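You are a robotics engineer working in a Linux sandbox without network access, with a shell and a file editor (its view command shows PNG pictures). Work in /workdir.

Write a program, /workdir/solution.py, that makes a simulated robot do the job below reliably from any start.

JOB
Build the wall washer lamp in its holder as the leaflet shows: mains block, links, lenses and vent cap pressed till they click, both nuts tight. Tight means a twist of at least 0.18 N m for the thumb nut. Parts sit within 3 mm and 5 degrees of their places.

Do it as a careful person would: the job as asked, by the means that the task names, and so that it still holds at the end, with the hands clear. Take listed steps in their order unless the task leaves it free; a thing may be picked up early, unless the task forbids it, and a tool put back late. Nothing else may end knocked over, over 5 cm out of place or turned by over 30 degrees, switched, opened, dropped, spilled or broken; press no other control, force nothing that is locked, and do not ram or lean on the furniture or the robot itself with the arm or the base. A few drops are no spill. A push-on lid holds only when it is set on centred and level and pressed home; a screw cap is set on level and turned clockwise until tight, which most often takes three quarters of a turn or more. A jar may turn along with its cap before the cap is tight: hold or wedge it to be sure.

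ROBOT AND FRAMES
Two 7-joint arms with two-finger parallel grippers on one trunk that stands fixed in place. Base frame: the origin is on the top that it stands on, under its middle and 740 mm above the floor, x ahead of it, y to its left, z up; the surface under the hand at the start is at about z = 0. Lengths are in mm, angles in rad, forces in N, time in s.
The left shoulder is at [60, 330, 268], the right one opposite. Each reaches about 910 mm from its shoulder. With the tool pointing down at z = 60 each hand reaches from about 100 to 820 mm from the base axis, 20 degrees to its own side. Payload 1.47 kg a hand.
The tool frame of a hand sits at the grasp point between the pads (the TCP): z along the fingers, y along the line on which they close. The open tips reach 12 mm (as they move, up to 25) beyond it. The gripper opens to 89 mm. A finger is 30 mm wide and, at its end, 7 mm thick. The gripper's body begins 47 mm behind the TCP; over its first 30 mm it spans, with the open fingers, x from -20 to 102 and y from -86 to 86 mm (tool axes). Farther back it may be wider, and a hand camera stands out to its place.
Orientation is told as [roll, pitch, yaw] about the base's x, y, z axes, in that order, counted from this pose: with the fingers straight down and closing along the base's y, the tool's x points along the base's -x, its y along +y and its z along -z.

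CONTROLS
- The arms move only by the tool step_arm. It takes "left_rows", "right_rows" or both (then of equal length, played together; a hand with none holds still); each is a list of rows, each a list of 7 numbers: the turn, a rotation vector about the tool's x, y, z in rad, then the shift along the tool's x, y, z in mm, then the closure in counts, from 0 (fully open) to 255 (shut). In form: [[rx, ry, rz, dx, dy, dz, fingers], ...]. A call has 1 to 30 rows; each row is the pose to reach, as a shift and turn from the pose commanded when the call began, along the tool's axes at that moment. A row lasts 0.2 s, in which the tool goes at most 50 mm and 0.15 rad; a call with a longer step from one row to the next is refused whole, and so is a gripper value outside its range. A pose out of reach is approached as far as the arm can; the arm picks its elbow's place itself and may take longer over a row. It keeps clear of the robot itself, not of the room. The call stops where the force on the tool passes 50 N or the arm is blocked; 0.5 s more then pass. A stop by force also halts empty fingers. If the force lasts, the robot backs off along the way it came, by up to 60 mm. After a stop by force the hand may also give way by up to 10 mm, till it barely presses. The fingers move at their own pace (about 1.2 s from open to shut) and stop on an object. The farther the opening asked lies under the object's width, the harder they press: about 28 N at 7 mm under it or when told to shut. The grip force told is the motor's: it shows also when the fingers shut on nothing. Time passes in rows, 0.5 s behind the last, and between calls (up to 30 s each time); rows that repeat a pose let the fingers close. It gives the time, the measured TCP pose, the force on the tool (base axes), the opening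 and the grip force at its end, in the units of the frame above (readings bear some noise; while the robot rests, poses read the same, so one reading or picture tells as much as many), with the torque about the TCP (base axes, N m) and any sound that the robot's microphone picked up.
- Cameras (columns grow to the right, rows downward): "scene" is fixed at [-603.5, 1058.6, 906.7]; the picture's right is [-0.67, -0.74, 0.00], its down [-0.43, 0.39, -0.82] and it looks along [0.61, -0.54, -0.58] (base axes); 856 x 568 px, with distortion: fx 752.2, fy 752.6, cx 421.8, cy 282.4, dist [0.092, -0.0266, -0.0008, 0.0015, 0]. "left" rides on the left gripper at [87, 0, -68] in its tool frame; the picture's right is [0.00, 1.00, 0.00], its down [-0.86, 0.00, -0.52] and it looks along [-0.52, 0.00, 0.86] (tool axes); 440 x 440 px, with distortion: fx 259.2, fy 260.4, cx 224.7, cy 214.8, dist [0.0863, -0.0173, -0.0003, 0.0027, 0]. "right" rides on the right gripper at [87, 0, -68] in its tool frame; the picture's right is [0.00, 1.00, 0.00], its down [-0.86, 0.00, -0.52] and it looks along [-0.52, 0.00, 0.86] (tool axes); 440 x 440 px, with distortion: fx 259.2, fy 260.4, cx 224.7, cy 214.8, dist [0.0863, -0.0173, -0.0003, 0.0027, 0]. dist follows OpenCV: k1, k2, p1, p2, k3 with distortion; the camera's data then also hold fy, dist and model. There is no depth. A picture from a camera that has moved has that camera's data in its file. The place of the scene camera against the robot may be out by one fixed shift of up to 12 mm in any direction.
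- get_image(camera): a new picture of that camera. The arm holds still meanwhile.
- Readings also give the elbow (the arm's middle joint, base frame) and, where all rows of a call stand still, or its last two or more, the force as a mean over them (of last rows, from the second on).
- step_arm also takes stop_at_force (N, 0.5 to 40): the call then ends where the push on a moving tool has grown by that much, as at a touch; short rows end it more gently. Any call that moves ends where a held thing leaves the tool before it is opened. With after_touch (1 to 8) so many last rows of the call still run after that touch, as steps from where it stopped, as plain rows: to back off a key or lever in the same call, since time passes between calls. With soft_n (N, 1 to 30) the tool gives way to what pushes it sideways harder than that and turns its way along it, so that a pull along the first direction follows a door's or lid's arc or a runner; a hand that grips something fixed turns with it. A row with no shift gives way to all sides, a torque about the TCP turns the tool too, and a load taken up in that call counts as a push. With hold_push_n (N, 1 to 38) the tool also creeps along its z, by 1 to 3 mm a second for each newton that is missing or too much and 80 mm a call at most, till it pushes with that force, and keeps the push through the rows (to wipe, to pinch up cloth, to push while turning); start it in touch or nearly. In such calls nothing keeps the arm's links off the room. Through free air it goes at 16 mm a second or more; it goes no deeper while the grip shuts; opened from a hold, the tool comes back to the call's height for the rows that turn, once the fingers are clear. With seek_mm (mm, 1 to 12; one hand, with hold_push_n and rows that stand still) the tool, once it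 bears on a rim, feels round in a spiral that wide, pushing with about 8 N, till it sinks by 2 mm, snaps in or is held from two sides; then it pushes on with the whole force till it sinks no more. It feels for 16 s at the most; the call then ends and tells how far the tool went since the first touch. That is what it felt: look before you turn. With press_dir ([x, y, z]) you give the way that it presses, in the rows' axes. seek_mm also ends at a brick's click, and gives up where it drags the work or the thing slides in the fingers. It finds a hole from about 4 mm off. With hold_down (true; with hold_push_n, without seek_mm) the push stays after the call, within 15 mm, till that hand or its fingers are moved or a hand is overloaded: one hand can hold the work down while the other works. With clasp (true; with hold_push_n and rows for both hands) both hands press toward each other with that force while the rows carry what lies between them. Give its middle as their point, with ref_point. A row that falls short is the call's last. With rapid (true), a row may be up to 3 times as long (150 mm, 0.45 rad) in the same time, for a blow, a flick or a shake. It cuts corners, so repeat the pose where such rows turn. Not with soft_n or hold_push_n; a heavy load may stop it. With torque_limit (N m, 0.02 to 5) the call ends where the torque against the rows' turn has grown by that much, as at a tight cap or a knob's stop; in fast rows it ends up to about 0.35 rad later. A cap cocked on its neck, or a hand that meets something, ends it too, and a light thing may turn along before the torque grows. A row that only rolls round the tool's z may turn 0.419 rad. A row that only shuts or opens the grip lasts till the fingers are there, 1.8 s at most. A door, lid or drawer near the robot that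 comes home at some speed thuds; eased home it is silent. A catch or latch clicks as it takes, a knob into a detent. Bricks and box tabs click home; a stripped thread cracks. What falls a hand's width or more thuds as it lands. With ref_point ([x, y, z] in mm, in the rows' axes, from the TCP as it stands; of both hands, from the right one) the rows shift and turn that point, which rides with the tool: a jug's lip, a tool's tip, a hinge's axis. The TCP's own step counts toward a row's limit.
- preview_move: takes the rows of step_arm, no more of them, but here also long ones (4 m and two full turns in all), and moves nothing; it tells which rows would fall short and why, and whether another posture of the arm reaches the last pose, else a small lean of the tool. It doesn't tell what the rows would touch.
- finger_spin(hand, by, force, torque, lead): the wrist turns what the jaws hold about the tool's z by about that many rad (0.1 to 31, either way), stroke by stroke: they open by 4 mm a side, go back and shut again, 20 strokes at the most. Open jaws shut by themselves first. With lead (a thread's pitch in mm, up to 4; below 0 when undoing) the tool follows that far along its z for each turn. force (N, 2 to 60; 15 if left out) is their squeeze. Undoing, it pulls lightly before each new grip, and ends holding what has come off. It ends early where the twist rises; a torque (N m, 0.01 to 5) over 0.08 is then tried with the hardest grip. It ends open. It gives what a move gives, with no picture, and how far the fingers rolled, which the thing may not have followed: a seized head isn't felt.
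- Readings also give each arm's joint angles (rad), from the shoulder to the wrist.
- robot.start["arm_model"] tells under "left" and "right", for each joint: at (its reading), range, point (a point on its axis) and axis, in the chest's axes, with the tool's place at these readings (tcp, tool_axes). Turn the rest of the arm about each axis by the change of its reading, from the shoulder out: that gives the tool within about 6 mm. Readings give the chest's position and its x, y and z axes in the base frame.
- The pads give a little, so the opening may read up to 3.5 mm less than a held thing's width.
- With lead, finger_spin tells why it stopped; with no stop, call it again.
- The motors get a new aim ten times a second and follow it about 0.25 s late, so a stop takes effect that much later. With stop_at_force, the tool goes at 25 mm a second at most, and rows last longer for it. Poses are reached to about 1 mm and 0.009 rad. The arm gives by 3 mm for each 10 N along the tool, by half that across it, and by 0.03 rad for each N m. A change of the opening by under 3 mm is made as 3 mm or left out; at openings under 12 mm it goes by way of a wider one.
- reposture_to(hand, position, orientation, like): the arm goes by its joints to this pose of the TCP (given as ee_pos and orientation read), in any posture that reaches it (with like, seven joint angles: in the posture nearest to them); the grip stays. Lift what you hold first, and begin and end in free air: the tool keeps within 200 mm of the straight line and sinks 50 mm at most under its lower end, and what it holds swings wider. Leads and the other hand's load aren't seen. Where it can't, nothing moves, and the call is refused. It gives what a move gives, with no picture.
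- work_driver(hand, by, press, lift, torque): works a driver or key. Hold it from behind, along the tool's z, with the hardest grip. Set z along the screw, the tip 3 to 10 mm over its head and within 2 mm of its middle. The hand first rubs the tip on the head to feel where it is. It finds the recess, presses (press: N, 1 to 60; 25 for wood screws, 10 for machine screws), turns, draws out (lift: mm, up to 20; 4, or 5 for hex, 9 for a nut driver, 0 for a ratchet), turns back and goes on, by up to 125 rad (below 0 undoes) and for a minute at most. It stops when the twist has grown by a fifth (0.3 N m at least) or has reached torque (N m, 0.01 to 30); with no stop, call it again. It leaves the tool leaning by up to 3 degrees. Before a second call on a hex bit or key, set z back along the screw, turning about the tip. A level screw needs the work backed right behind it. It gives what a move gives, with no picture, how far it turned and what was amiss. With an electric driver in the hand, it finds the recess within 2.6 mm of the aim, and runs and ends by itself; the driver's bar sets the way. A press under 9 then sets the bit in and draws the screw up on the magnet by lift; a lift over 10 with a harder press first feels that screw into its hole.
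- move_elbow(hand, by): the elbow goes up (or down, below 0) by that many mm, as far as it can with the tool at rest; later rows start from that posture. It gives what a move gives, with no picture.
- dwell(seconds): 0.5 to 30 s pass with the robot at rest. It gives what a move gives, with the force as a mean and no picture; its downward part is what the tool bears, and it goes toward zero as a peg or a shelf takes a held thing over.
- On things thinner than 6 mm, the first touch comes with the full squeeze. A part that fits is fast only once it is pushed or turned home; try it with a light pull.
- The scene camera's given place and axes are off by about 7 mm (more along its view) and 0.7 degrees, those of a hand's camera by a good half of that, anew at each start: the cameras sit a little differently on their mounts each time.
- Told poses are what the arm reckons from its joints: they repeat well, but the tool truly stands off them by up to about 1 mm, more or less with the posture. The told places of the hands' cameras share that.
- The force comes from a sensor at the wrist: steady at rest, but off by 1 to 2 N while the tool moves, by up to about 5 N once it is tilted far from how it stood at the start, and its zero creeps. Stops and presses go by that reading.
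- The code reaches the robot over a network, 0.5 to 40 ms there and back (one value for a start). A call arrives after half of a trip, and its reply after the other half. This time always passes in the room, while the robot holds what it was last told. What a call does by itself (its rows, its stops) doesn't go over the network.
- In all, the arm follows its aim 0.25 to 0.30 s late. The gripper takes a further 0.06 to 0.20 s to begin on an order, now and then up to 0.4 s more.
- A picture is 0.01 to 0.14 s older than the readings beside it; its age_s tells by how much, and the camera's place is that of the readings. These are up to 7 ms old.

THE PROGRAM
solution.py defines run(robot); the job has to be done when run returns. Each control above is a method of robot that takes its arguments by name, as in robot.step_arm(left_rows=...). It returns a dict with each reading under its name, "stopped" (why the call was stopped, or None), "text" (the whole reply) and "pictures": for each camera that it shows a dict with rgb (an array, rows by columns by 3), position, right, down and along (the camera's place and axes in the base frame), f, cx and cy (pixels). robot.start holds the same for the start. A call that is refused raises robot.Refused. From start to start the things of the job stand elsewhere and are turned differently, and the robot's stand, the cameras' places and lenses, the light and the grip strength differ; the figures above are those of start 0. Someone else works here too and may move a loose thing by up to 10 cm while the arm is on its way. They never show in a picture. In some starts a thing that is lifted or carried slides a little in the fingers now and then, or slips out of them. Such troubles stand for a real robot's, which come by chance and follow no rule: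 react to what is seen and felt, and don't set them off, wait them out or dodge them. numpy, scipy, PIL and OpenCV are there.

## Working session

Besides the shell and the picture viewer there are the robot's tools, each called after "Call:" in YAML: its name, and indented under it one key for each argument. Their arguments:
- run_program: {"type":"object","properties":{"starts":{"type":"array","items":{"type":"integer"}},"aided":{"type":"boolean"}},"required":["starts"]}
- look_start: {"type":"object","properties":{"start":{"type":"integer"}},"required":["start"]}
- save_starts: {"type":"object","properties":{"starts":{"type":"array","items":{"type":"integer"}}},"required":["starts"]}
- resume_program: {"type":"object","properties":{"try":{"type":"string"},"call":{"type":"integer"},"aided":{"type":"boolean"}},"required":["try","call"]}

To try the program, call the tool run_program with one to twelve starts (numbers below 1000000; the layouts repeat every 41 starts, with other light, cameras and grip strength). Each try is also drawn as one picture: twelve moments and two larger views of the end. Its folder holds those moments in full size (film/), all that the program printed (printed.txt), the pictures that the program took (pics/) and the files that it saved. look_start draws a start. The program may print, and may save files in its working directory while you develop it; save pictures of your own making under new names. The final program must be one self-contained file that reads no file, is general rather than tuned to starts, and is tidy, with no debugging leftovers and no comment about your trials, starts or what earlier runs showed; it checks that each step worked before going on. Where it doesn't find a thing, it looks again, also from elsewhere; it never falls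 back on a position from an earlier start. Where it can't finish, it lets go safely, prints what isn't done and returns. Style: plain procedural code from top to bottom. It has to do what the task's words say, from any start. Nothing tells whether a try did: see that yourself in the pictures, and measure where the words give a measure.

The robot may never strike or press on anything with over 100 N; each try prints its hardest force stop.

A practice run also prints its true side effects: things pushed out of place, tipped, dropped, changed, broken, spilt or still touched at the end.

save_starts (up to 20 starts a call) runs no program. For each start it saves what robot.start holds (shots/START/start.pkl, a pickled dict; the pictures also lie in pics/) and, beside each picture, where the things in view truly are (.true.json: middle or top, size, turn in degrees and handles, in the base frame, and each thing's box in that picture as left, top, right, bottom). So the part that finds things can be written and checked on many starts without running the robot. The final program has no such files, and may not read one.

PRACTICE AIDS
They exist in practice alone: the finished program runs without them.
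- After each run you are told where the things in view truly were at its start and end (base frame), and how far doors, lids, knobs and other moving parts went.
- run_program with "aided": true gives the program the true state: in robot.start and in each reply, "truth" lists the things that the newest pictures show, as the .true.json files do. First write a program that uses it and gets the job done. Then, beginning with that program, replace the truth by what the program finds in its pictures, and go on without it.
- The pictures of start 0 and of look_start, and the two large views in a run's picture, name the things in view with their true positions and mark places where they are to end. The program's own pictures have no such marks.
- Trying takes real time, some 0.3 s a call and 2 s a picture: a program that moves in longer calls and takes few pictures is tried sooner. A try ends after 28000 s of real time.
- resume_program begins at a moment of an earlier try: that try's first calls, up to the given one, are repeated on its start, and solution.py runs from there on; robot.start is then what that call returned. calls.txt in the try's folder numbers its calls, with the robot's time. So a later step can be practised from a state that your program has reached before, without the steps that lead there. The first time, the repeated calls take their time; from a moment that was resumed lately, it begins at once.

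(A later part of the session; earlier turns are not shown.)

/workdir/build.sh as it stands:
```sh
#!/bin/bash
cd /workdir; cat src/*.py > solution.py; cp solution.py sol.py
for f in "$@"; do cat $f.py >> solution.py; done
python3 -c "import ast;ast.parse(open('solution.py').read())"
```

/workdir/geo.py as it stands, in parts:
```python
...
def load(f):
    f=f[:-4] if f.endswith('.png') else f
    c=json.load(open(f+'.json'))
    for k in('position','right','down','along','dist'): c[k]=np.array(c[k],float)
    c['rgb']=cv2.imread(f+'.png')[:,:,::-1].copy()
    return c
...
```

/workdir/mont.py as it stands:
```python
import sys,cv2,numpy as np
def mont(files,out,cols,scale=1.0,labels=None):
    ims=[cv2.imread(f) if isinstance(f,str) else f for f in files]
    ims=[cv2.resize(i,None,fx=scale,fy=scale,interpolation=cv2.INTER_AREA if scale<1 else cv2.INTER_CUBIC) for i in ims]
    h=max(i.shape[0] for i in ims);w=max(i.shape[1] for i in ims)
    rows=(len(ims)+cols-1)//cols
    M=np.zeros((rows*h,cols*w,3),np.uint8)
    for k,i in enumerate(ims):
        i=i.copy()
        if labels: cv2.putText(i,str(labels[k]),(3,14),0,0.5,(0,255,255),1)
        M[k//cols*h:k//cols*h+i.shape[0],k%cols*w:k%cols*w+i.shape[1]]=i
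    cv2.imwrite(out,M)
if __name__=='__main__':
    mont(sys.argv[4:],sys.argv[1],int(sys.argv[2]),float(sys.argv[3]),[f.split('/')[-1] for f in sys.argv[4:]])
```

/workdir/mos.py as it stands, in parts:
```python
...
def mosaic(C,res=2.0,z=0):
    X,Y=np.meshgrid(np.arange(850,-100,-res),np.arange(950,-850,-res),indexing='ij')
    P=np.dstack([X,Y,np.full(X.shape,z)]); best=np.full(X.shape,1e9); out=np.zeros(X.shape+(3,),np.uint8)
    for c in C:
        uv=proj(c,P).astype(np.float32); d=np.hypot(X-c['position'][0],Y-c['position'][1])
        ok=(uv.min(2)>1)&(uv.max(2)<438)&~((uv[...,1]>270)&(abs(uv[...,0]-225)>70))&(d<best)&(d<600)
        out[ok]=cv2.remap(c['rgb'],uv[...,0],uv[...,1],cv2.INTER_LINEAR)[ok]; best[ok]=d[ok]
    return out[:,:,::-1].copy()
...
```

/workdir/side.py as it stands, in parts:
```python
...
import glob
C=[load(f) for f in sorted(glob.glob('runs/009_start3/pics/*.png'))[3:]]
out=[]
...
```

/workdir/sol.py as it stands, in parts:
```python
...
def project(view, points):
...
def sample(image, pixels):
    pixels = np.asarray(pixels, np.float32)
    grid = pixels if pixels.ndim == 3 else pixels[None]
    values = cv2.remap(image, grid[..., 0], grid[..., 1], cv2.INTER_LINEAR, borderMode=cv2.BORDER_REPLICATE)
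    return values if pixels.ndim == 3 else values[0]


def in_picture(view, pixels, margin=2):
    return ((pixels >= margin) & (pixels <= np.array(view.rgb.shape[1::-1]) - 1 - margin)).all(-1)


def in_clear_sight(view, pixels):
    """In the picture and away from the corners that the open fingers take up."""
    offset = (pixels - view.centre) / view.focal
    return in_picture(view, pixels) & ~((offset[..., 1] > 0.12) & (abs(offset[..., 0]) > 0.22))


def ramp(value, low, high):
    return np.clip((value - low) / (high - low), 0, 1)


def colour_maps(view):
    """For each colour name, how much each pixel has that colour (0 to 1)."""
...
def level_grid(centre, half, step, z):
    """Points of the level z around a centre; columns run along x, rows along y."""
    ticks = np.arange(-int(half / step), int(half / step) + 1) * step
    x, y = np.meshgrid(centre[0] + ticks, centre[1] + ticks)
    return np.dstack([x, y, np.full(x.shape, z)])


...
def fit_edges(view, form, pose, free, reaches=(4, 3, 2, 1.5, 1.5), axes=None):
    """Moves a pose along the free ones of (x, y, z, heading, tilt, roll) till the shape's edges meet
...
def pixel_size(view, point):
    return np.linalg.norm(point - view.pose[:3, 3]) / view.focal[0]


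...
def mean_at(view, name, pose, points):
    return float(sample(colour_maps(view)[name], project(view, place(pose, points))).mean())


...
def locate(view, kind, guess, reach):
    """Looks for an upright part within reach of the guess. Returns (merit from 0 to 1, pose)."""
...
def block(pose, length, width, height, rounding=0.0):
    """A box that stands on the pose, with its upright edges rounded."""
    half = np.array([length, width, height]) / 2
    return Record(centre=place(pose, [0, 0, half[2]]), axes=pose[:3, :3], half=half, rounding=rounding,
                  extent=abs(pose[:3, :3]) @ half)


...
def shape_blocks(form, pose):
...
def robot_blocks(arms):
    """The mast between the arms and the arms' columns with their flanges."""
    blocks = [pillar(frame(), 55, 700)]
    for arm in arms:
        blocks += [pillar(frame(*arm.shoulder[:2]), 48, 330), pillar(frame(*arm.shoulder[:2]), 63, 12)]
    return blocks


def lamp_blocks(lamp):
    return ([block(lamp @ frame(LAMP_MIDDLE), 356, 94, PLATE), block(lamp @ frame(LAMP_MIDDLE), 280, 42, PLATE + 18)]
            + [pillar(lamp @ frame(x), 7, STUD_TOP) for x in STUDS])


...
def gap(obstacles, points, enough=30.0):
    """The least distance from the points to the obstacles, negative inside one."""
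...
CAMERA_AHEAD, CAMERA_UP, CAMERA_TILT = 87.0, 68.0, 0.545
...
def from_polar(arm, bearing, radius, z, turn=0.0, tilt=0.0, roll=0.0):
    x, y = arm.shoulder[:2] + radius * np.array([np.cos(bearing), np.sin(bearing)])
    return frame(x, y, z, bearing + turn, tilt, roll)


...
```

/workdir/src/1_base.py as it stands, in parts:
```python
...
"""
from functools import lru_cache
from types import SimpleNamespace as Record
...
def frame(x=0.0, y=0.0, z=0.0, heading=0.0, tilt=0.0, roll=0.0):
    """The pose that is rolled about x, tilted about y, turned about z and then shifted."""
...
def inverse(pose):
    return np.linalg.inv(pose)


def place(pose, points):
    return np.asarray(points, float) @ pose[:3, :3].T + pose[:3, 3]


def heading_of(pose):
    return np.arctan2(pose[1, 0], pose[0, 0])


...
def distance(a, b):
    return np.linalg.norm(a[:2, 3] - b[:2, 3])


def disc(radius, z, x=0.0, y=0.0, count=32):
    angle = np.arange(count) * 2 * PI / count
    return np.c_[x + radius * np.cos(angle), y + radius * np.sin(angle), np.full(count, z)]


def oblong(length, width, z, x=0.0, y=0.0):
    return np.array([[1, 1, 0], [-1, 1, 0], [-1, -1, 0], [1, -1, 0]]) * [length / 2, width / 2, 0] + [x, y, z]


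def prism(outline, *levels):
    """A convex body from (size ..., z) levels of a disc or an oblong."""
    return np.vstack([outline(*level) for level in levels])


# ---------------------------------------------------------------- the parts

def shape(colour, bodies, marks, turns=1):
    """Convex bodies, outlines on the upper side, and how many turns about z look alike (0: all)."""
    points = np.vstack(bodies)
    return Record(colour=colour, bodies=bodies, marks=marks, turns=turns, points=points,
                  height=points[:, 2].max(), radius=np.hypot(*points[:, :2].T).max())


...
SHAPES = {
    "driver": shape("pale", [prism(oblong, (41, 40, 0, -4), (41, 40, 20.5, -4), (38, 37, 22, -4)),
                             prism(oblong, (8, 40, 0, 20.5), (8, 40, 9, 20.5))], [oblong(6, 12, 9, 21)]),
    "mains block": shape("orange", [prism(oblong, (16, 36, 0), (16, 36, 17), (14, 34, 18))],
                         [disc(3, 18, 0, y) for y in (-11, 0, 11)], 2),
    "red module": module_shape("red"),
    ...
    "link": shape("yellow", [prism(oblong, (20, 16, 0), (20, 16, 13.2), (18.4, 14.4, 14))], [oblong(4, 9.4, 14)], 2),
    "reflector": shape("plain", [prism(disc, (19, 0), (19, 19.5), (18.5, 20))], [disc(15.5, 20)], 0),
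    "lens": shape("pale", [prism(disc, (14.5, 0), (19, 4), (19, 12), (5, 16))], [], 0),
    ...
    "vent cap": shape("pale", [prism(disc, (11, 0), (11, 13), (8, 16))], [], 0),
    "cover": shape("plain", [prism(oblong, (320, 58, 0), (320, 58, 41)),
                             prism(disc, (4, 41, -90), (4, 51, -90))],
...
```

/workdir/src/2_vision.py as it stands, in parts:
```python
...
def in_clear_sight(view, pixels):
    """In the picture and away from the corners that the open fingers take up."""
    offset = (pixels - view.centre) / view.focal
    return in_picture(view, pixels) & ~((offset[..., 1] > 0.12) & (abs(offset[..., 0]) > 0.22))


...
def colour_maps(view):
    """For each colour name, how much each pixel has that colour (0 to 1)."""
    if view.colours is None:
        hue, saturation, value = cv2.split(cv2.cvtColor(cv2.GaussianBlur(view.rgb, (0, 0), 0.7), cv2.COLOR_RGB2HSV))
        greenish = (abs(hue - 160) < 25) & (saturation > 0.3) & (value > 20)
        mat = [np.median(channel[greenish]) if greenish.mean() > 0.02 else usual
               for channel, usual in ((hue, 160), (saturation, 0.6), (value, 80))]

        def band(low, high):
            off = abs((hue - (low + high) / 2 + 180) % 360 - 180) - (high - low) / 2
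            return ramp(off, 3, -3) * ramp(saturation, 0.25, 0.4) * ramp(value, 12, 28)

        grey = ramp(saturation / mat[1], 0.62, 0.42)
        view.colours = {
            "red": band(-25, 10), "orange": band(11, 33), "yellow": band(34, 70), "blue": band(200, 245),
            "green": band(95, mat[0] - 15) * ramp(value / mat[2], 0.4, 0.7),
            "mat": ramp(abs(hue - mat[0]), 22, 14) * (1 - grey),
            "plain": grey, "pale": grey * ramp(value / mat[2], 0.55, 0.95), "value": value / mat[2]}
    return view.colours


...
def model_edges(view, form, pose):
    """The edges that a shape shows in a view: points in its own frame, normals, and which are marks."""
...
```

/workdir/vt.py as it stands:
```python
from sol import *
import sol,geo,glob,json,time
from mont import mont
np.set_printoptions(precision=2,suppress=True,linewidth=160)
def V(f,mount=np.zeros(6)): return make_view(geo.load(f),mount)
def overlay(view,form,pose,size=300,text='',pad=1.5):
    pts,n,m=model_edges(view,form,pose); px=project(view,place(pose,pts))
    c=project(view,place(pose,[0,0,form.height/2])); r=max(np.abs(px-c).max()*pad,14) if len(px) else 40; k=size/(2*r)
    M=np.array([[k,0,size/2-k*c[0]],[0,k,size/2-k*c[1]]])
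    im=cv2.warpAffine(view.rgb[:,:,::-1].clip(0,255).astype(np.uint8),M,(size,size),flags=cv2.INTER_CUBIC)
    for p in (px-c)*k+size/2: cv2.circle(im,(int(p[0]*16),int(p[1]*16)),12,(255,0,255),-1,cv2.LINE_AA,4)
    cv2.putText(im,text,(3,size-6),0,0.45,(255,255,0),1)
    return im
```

```bash
cd /workdir && python3 - <<'EOF'
s=open('src/1_base.py').read()
i=s.index('    "cover": shape(')
s=s[:i]+'''    "cover": shape("plain", [prism(oblong, (320.5, 58, 0), (320.5, 58, 41.4)), prism(disc, (5, 41.4, -90), (5, 50.5, -90))],
                   [disc(15.4, 41.4, x) for x in WINDOWS] + [disc(4.2, 41.4, x) for x in (-148, 148)]),
    "dots": shape(None, [disc(7.9, 0, x) for x in DOTS.values()], []),
    "dot": shape(None, [disc(7.9, 0)], [], 0),
    "post": shape(None, [prism(oblong, (8, 15, 0), (8, 15, 9))], []),
    "stud": shape(None, [disc(4, 0)], [], 0),
    "spigot": shape(None, [disc(5, 0)], [disc(2.45, 0)], 0),
}
'''
s=s.replace('''# ---------------------------------------------------------------- the parts

''','''# ---------------------------------------------------------------- the lamp and its parts

PLATE, STUD_TOP, LAMP_MIDDLE = 24.0, 83.0, -43.0
DOTS = {"red": -62.0, "green": 0.0, "blue": 62.0}
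STUDS = (-191.0, 105.0)
WINDOWS = [x - LAMP_MIDDLE for x in DOTS.values()]


''')
open('src/1_base.py','w').write(s)
EOF
cat > src/5_find.py <<'EOF'


# ---------------------------------------------------------------- finding things

SMALL_PARTS = {"driver": 21, "mains block": 9, "red module": 22, "green module": 22, "blue module": 22,
               "link": 8.5, "reflector": 19, "lens": 18.5, "nut": 13, "vent cap": 11}


def spots(view, inside, outside, radius, z):
    """Where a disc of this radius on the level z shows the one colour map and its rim the other,
    as a list of (merit, point), best first."""
    eye, along = view.pose[:3, 3], view.pose[:3, 2]
    height = eye[2] - z
    step = max(height / view.focal[0], radius / 8)
    middle = eye + along * height / max(-along[2], 0.5)
    grid = level_grid(middle, min(1.7 * height, 480), step, z)
    pixels = project(view, grid)
    seen = in_picture(view, pixels).astype(np.float32)
    ticks = np.arange(-int((radius + 14) / step), int((radius + 14) / step) + 1) * step
    out = np.hypot(*np.meshgrid(ticks, ticks)) - radius

    def mean(image, mask):
        return cv2.filter2D(image, -1, (mask / mask.sum()).astype(np.float32), borderType=cv2.BORDER_CONSTANT)

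    core, rim = out < 0, (out > 3) & (out < 12)
    merit = (mean(sample(inside, pixels) * seen, core) * mean(sample(outside, pixels) * seen, rim)
             / np.maximum(mean(seen, rim), 0.7))
    peaks = (merit == ndimage.maximum_filter(merit, int(2 * radius / step) | 1)) & (merit > 0.15)
    return sorted(zip(merit[peaks], grid[peaks]), key=lambda spot: -spot[0])


def rows_of_three(first, second, third):
    """Poses of the rows of three spots that lie 62 mm apart, one from each list, with their merits."""
    rows = []
    for (a, start), (b, middle), (c, end) in product(first[:8], second[:8], third[:8]):
        if abs(np.linalg.norm(end - start) - 124) < 10 and np.linalg.norm((start + end) / 2 - middle) < 5:
            rows.append((a * b * c, frame(*middle[:2], 0, np.arctan2(*(end - start)[1::-1]))))
    return rows


def dot_spots(view, colour):
    colours = colour_maps(view)
    return spots(view, np.maximum(colours[colour], colours["mat"] * (colour == "green")), colours["pale"], 7.5, PLATE)


def find_lamp(views):
    rows = [row for view in views for row in rows_of_three(*(dot_spots(view, colour) for colour in DOTS))]
    return max(rows, key=lambda row: row[0])[1] if rows else None


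def find_cover(view):
    """The cover, from its three windows: a list of (merit, pose) with one entry at most."""
    colours, form = colour_maps(view), SHAPES["cover"]
    windows = spots(view, np.maximum(1 - colours["plain"], ramp(colours["value"], 0.45, 0.3)), colours["plain"], 14, 41.4)
    found = []
    for _, row in rows_of_three(windows, windows, windows):
        pose = row @ frame(-WINDOWS[1])
        body, beyond = (project(view, place(pose, oblong(40, 30, 41.4, x))) for x in (-125, 211))
        shows = [np.mean(sample(colours["plain"], ends) - 0.5) * in_clear_sight(view, ends).mean() for ends in (body, beyond)]
        if shows[0] - shows[1] > 0.2 and mean_at(view, "value", pose, disc(8, 41.4, WINDOWS[1])) < 0.8:
            pose, outline, marks = fit_edges(view, form, pose, (0, 1, 3))
            found.append(((outline + marks) / 2, pose))
    return sorted(found, key=lambda entry: -entry[0])[:1]


def hidden(view, obstacles, point):
    """Whether one of the obstacles stands between the camera and the point, or on the point."""
    return gap(obstacles, np.linspace(point, view.pose[:3, 3], 60), 1) < 0


def sightings(bench, view):
    """The upright loose parts that a view shows on the mat, as records of kind, pose and merit."""
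    colours = colour_maps(view)
    blockers = bench.tall + lamp_blocks(bench.lamp)[:1]
    covers = [Record(kind="cover", pose=pose, merit=merit) for merit, pose in find_cover(view)
              if not any(part.kind == "cover" for part in bench.built)]
    for part in covers or [part for part in bench.loose if part.kind == "cover"]:
        blockers = blockers + shape_blocks(SHAPES["cover"], part.pose)
    seen = []
    for kind, radius in SMALL_PARTS.items():
        form = SHAPES[kind]
        ground = np.maximum(colours["mat"], colours["yellow"] * (form.colour != "yellow"))
        for merit, point in spots(view, colours[form.colour], ground, radius, form.height / 2):
            if merit > 0.2 and on_bench(bench, point) and in_clear_sight(view, project(view, point)) \
                    and not hidden(view, blockers, point):
                merit, pose = locate(view, kind, frame(*point[:2]), 9)
                seen.append(Record(kind=kind, pose=pose, merit=merit))
    parts = []
    for part in sorted(seen, key=lambda part: -part.merit):
        if part.merit > 0.3 and all(distance(part.pose, other.pose) > 20 for other in parts):
            parts.append(part)
    for part in parts + covers:
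        part.coarseness = pixel_size(view, part.pose[:3, 3])
    return parts + covers


def on_bench(bench, point):
    along, across, _ = place(inverse(bench.lamp), point)
    return abs(along - LAMP_MIDDLE) < 720 and abs(across) < 450


def shows_bare(view, part):
    """Whether the view shows that the part is not where it is thought to be."""
    form, colours = SHAPES[part.kind], colour_maps(view)
    pixels = project(view, place(part.pose, form.bodies[0].mean(0) + 0.7 * (form.bodies[0] - form.bodies[0].mean(0))))
    pixels = pixels[in_clear_sight(view, pixels)]
    return len(pixels) > len(form.bodies[0]) / 2 and sample(colours["mat"], pixels).mean() > 0.8


def take_in(bench, view):
    """Brings the list of loose parts up to date with a view. Returns the parts that it shows."""
    parts = sightings(bench, view)
    bench.loose = [part for part in bench.loose if not shows_bare(view, part)]
    for part in parts:
        rivals = [other for other in bench.loose if (other.kind == "cover") == (part.kind == "cover")
                  and (distance(part.pose, other.pose) < 20 or part.kind == "cover")]
        if all(trust(part) > trust(other) or (other.kind == part.kind and distance(part.pose, other.pose) > 8)
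               for other in rivals):
            bench.loose = [other for other in bench.loose if all(other is not rival for rival in rivals)] + [part]
    return parts


def trust(part):
    return part.merit / part.coarseness ** 0.5


def furniture(bench, views):
    """Obstacles for the leaning leaflet and the bin behind the lamp, from the mat that they hide."""
    grid = level_grid(place(bench.lamp, [LAMP_MIDDLE, 0, 0]), 760, 4, 0)
    bare, shown = np.zeros(grid.shape[:2], bool), {"pale": 0, "blue": 0}
    for view in views:
        pixels = project(view, grid)
        seen = in_clear_sight(view, pixels)
        bare |= seen & (sample(colour_maps(view)["mat"], pixels) > 0.7)
        shown = {colour: share + seen * sample(colour_maps(view)[colour], pixels) for colour, share in shown.items()}
    behind = (grid[..., 0] > bench.lamp[0, 3] + 170) & (grid[..., 0] < bench.lamp[0, 3] + 420)
    regions, count = ndimage.label(ndimage.binary_opening(behind & ~bare, np.ones((21, 21))))
    blocks = []
    for label in range(1, count + 1):
        x, y, _ = grid[regions == label].T
        front = x < np.percentile(x, 1) + 40
        left, right = y[front].max() + 8, y[front].min() - 8
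        foot = frame(np.percentile(x, 1) - 8, (left + right) / 2)
        if (shown["blue"][regions == label] > 0.5).mean() > 0.3:
            blocks.append(block(foot @ frame(120), 240, left - right, 130))
        elif left - right > 300:
            blocks += [block(foot @ frame(tilt=0.45) @ frame(100, 0, -60), 200, left - right, 380)]
    return blocks


def survey_poses(arm, height=440.0, radius=370.0, bearings=(-65, -20, 30, 80)):
    """Hand poses from which the camera looks straight down on the arm's side of the bench."""
    return [from_polar(arm, arm.side * np.radians(bearing), radius, height, tilt=-CAMERA_TILT)
            @ frame(-CAMERA_AHEAD, 0, -CAMERA_UP) for bearing in bearings]
EOF
sed -i 's/^from functools import lru_cache/from functools import lru_cache\nfrom itertools import product/' src/1_base.py && ./build.sh && cat > t3.py <<'EOF'
from vt import *
import sys,mos
ims=[]
for d in sys.argv[1:]:
    st=int(d.split('start')[1])%41
    fs=sorted(glob.glob(d+'/pics/*.png'))[3:11]; vs=[V(f) for f in fs]
    t=time.time()
    arms=[Record(shoulder=np.array([60,s*330,268.])) for s in(1,-1)]
    b=Record(lamp=find_lamp(vs),loose=[],built=[],tall=robot_blocks(arms)); print(b.lamp[:2,3],np.degrees(heading_of(b.lamp)),time.time()-t)
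    F=furniture(b,vs); b.tall+=F
    for f in F: print('furn',f.centre,f.half)
    for v in vs:
        ps=take_in(b,v); print(' ',[(p.kind[:6],round(p.merit,2)) for p in ps])
    print(time.time()-t,len(b.loose))
    im=mos.mosaic([geo.load(f) for f in fs])
    px=lambda p:(int((950-p[1])/2),int((850-p[0])/2))
    for p in b.loose: cv2.putText(im,'%s %.2f'%(p.kind[:5],p.merit),px(p.pose[:3,3]),0,0.4,(255,0,255),1); cv2.line(im,px(p.pose[:3,3]),px(place(p.pose,[30,0,0])),(0,0,255))
    G=level_grid([400,0],900,4,5).reshape(-1,3)
    for f in F:
        I=G[(abs((G-f.centre)@f.axes)<f.half).all(1)]; cv2.rectangle(im,px(I.min(0)),px(I.max(0)),(0,0,255))
    ims.append(im)
mont(ims,'v/m.png',2)
EOF
python3 t3.py runs/008_start*
```

```text
[284.96 157.91] -89.2654789657452 1.7801668643951416
furn [ 672.41 -349.09   65.  ] [120.  78.  65.]
furn [675.   130.91  73.56] [100. 214. 190.]
  [('lens', np.float64(1.0)), ('lens', np.float64(1.0)), ('vent c', np.float64(0.85)), ('vent c', np.float64(0.84)), ('nut', np.float64(0.76)), ('lens', np.float64(0.69)), ('reflec', np.float64(0.58)), ('reflec', np.float64(0.57)), ('reflec', np.float64(0.41)), ('vent c', np.float64(0.39)), ('vent c', np.float64(0.35)), ('vent c', np.float64(0.33)), ('vent c', np.float64(0.32)), ('vent c', np.float64(0.32)), ('cover', np.float64(0.92))]
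  [('lens', np.float64(1.0)), ('link', np.float64(0.6)), ('vent c', np.float64(0.47)), ('reflec', np.float64(0.38)), ('vent c', np.float64(0.35)), ('vent c', np.float64(0.32))]
  [('red mo', np.float64(0.9)), ('blue m', np.float64(0.84)), ('mains ', np.float64(0.71)), ('green ', np.float64(0.7)), ('link', np.float64(0.57)), ('link', np.float64(0.46))]
  [('mains ', np.float64(0.93)), ('link', np.float64(0.8)), ('link', np.float64(0.67)), ('vent c', np.float64(0.34))]
  [('lens', np.float64(1.0)), ('lens', np.float64(1.0)), ('nut', np.float64(0.82)), ('vent c', np.float64(0.81)), ('reflec', np.float64(0.68)), ('reflec', np.float64(0.6)), ('reflec', np.float64(0.49)), ('vent c', np.float64(0.43)), ('vent c', np.float64(0.36)), ('cover', np.float64(0.98))]
  [('lens', np.float64(1.0)), ('lens', np.float64(1.0)), ('nut', np.float64(0.8)), ('reflec', np.float64(0.54))]
  []
  []
14.029881238937378 25
[ 284.48 -240.3 ] -90.0 1.6348872184753418
furn [ 672.48 -817.3    65.  ] [120. 148.  65.]
furn [ 659.07 -271.3    73.56] [100. 218. 190.]
  [('link', np.float64(1.0)), ('lens', np.float64(1.0)), ('green ', np.float64(0.85)), ('mains ', np.float64(0.83)), ('vent c', np.float64(0.49)), ('vent c', np.float64(0.44)), ('vent c', np.float64(0.43)), ('vent c', np.float64(0.38)), ('vent c', np.float64(0.35))]
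  [('link', np.float64(1.0)), ('blue m', np.float64(0.98)), ('link', np.float64(0.85)), ('red mo', np.float64(0.82)), ('green ', np.float64(0.76)), ('vent c', np.float64(0.52)), ('vent c', np.float64(0.43)), ('vent c', np.float64(0.37)), ('vent c', np.float64(0.36)), ('lens', np.float64(0.35)), ('lens', np.float64(0.32))]
  []
  [('vent c', np.float64(0.31))]
  [('blue m', np.float64(1.0)), ('link', np.float64(1.0)), ('lens', np.float64(1.0)), ('link', np.float64(1.0)), ('link', np.float64(0.89)), ('red mo', np.float64(0.87)), ('green ', np.float64(0.86)), ('mains ', np.float64(0.84)), ('vent c', np.float64(0.46)), ('vent c', np.float64(0.44)), ('vent c', np.float64(0.4)), ('vent c', np.float64(0.36))]
  [('lens', np.float64(1.0)), ('green ', np.float64(0.91)), ('red mo', np.float64(0.88)), ('vent c', np.float64(0.42)), ('vent c', np.float64(0.33)), ('vent c', np.float64(0.33)), ('link', np.float64(0.33)), ('link', np.float64(0.32)), ('lens', np.float64(0.31)), ('vent c', np.float64(0.31)), ('vent c', np.float64(0.31)), ('vent c', np.float64(0.3)), ('vent c', np.float64(0.3))]
  [('lens', np.float64(1.0)), ('lens', np.float64(1.0)), ('nut', np.float64(0.91)), ('nut', np.float64(0.89)), ('reflec', np.float64(0.44)), ('vent c', np.float64(0.41)), ('reflec', np.float64(0.41)), ('vent c', np.float64(0.4)), ('vent c', np.float64(0.32)), ('cover', np.float64(0.97))]
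  [('vent c', np.float64(0.89)), ('reflec', np.float64(0.49)), ('vent c', np.float64(0.41))]
13.198575973510742 42
[288.06 161.9 ] -90.0 1.4536247253417969
furn [ 676.06 -349.1    65.  ] [120.  82.  65.]
furn [682.65 184.9   73.56] [100. 216. 190.]
  [('lens', np.float64(1.0)), ('lens', np.float64(1.0)), ('lens', np.float64(1.0)), ('vent c', np.float64(1.0)), ('blue m', np.float64(0.94)), ('nut', np.float64(0.91)), ('nut', np.float64(0.84)), ('reflec', np.float64(0.74)), ('reflec', np.float64(0.63)), ('vent c', np.float64(0.37)), ('link', np.float64(0.35)), ('vent c', np.float64(0.3)), ('cover', np.float64(0.77))]
  [('lens', np.float64(1.0)), ('vent c', np.float64(0.86)), ('blue m', np.float64(0.77)), ('nut', np.float64(0.71)), ('driver', np.float64(0.56)), ('link', np.float64(0.36)), ('link', np.float64(0.35)), ('cover', np.float64(0.94))]
  [('mains ', np.float64(1.0)), ('link', np.float64(0.87)), ('link', np.float64(0.86)), ('link', np.float64(0.86)), ('driver', np.float64(0.82)), ('green ', np.float64(0.77)), ('red mo', np.float64(0.76)), ('vent c', np.float64(0.47))]
  [('link', np.float64(0.98)), ('red mo', np.float64(0.98)), ('link', np.float64(0.32)), ('vent c', np.float64(0.32))]
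  [('lens', np.float64(1.0)), ('vent c', np.float64(1.0)), ('blue m', np.float64(0.99)), ('nut', np.float64(0.89)), ('nut', np.float64(0.79)), ('vent c', np.float64(0.62)), ('reflec', np.float64(0.61)), ('vent c', np.float64(0.45)), ('vent c', np.float64(0.43)), ('vent c', np.float64(0.42)), ('vent c', np.float64(0.39)), ('vent c', np.float64(0.38)), ('link', np.float64(0.37)), ('vent c', np.float64(0.36)), ('vent c', np.float64(0.32)), ('cover', np.float64(0.95))]
  [('lens', np.float64(1.0)), ('lens', np.float64(1.0)), ('lens', np.float64(1.0)), ('nut', np.float64(0.99)), ('vent c', np.float64(0.84)), ('reflec', np.float64(0.65)), ('vent c', np.float64(0.41))]
  []
  []
15.63221287727356 32
```

View /workdir/v/m.png

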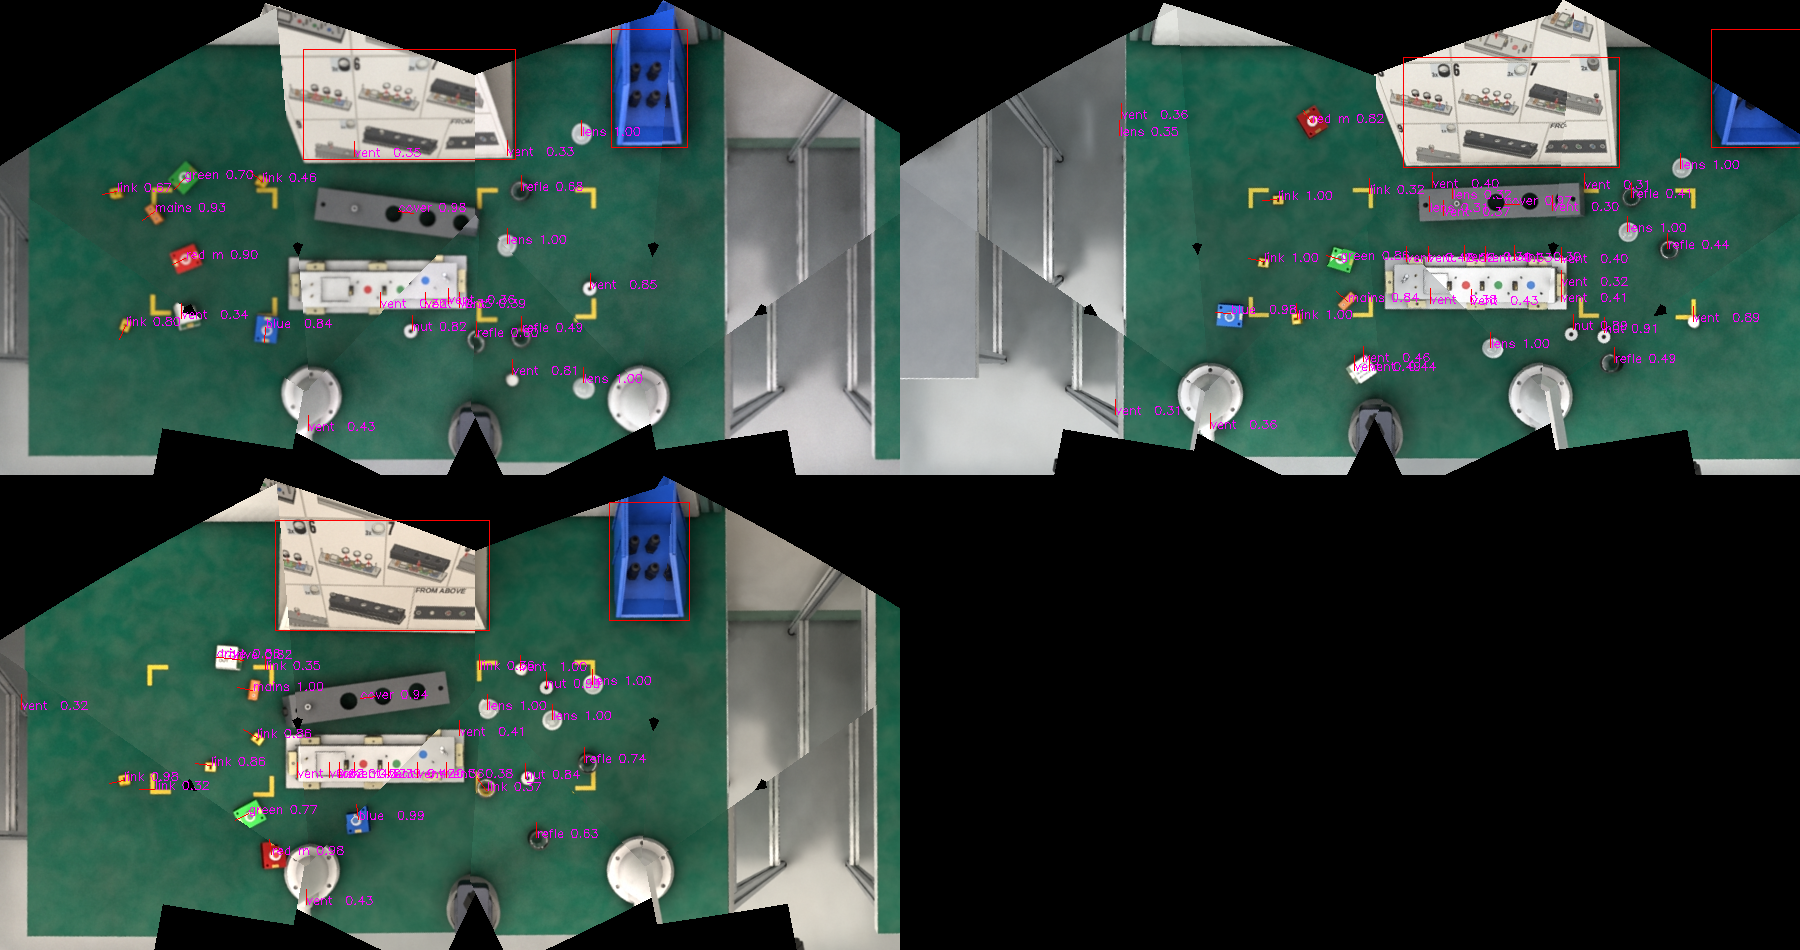

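```bash
cd /workdir && python3 - <<'EOF'
s=open('src/2_vision.py').read()
s=s.replace("~((offset[..., 1] > 0.12) & (abs(offset[..., 0]) > 0.22))","~((offset[..., 1] > 0.19) & (abs(offset[..., 0]) > 0.36))")
s=s.replace('''"plain": grey, "pale"''','''"dark": np.maximum(grey, ramp(value / mat[2], 0.55, 0.35)),
            "plain": grey, "pale"''')
open('src/2_vision.py','w').write(s)
s=open('src/1_base.py').read()
s=s.replace('"reflector": shape("plain"','"reflector": shape("dark"')
open('src/1_base.py','w').write(s)
s=open('src/5_find.py').read()
s=s.replace('''                merit, pose = locate(view, kind, frame(*point[:2]), 9)
                seen.append(Record(kind=kind, pose=pose, merit=merit))
''','''                merit, pose = locate(view, kind, frame(*point[:2]), 9)
                seen.append(Record(kind=kind, pose=pose, merit=merit * ramp(apartness(view, form, pose), 0.5, 0.8)))
''')
s=s.replace('''def sightings(bench, view):''','''def apartness(view, form, pose):
    """How much of what lies just around a part is the mat or its tape marks (0 to 1)."""
    points, normals, is_mark = model_edges(view, form, pose)
    pixels = project(view, place(pose, points)) + normals * (2 + 3 / pixel_size(view, pose[:3, 3]))
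    pixels = pixels[~is_mark & in_clear_sight(view, pixels)]
    colours = colour_maps(view)
    return sample(np.maximum(colours["mat"], colours["yellow"]), pixels).mean() if len(pixels) > 8 else 0.0


def sightings(bench, view):''')
s=s.replace("if merit > 0.2 and on_bench","if merit > 0.22 and on_bench")
open('src/5_find.py','w').write(s)
s=open('t3.py').read()
s=s.replace("[(p.kind[:6],round(p.merit,2)) for p in ps]","' '.join('%s:%.2f'%(p.kind[:5],p.merit) for p in ps)")
open('t3.py','w').write(s)
EOF
./build.sh; python3 t3.py runs/008_start*
```

```text
[284.96 157.91] -89.2654789657452 1.7532851696014404
furn [ 672.41 -349.09   65.  ] [120.  78.  65.]
furn [675.   130.91  73.56] [100. 214. 190.]
  lens:1.00 lens:1.00 vent :0.85 vent :0.84 nut:0.76 lens:0.69 refle:0.62 refle:0.58 refle:0.44 cover:0.92
  lens:1.00 link:0.60 vent :0.47 refle:0.44 blue :0.36
  red m:0.90 link:0.87 blue :0.84 mains:0.71 green:0.70 link:0.57 link:0.42 drive:0.39
  mains:0.93 drive:0.90 blue :0.84 link:0.80 red m:0.75 link:0.67
  lens:1.00 lens:1.00 nut:0.82 vent :0.81 refle:0.73 refle:0.61 refle:0.57 cover:0.98
  lens:1.00 lens:1.00 lens:1.00 nut:0.80 refle:0.61
  
  
15.389742851257324 18
[ 284.48 -240.3 ] -90.0 1.7038228511810303
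furn [ 672.48 -817.3    65.  ] [120. 148.  65.]
furn [ 659.07 -271.3    73.56] [100. 218. 190.]
  link:1.00 lens:1.00 blue :1.00 green:0.85 mains:0.83 drive:0.45
  link:1.00 blue :0.98 link:0.93 link:0.85 red m:0.82 green:0.76
  blue :0.78
  
  blue :1.00 link:1.00 lens:1.00 link:1.00 link:0.89 red m:0.87 green:0.86 mains:0.84 drive:0.42
  lens:1.00 mains:0.92 green:0.91 red m:0.88 nut:0.73 refle:0.66 link:0.33 link:0.32 link:0.31
  lens:1.00 lens:1.00 nut:0.91 nut:0.89 refle:0.60 refle:0.47 refle:0.45 cover:0.97
  vent :0.89 nut:0.84 nut:0.79 refle:0.65 refle:0.64
16.282735586166382 20
[288.06 161.9 ] -90.0 1.6809148788452148
furn [ 676.06 -349.1    65.  ] [120.  82.  65.]
furn [682.65 184.9   73.56] [100. 216. 190.]
  lens:1.00 lens:1.00 lens:1.00 vent :1.00 blue :0.94 nut:0.91 nut:0.84 refle:0.78 refle:0.64 cover:0.77
  lens:1.00 mains:0.92 vent :0.86 blue :0.77 nut:0.71 drive:0.56 link:0.36 link:0.35 link:0.31 cover:0.94
  mains:1.00 link:0.87 link:0.86 link:0.86 drive:0.82 green:0.77 red m:0.76 blue :0.67
  link:0.98 red m:0.98 green:0.83 link:0.32
  lens:1.00 vent :1.00 blue :0.99 nut:0.89 nut:0.79 refle:0.76 refle:0.67 lens:0.35 cover:0.95
  lens:1.00 lens:1.00 lens:1.00 nut:0.99 nut:0.92 vent :0.84 refle:0.71
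  
  
17.90658402442932 22
```

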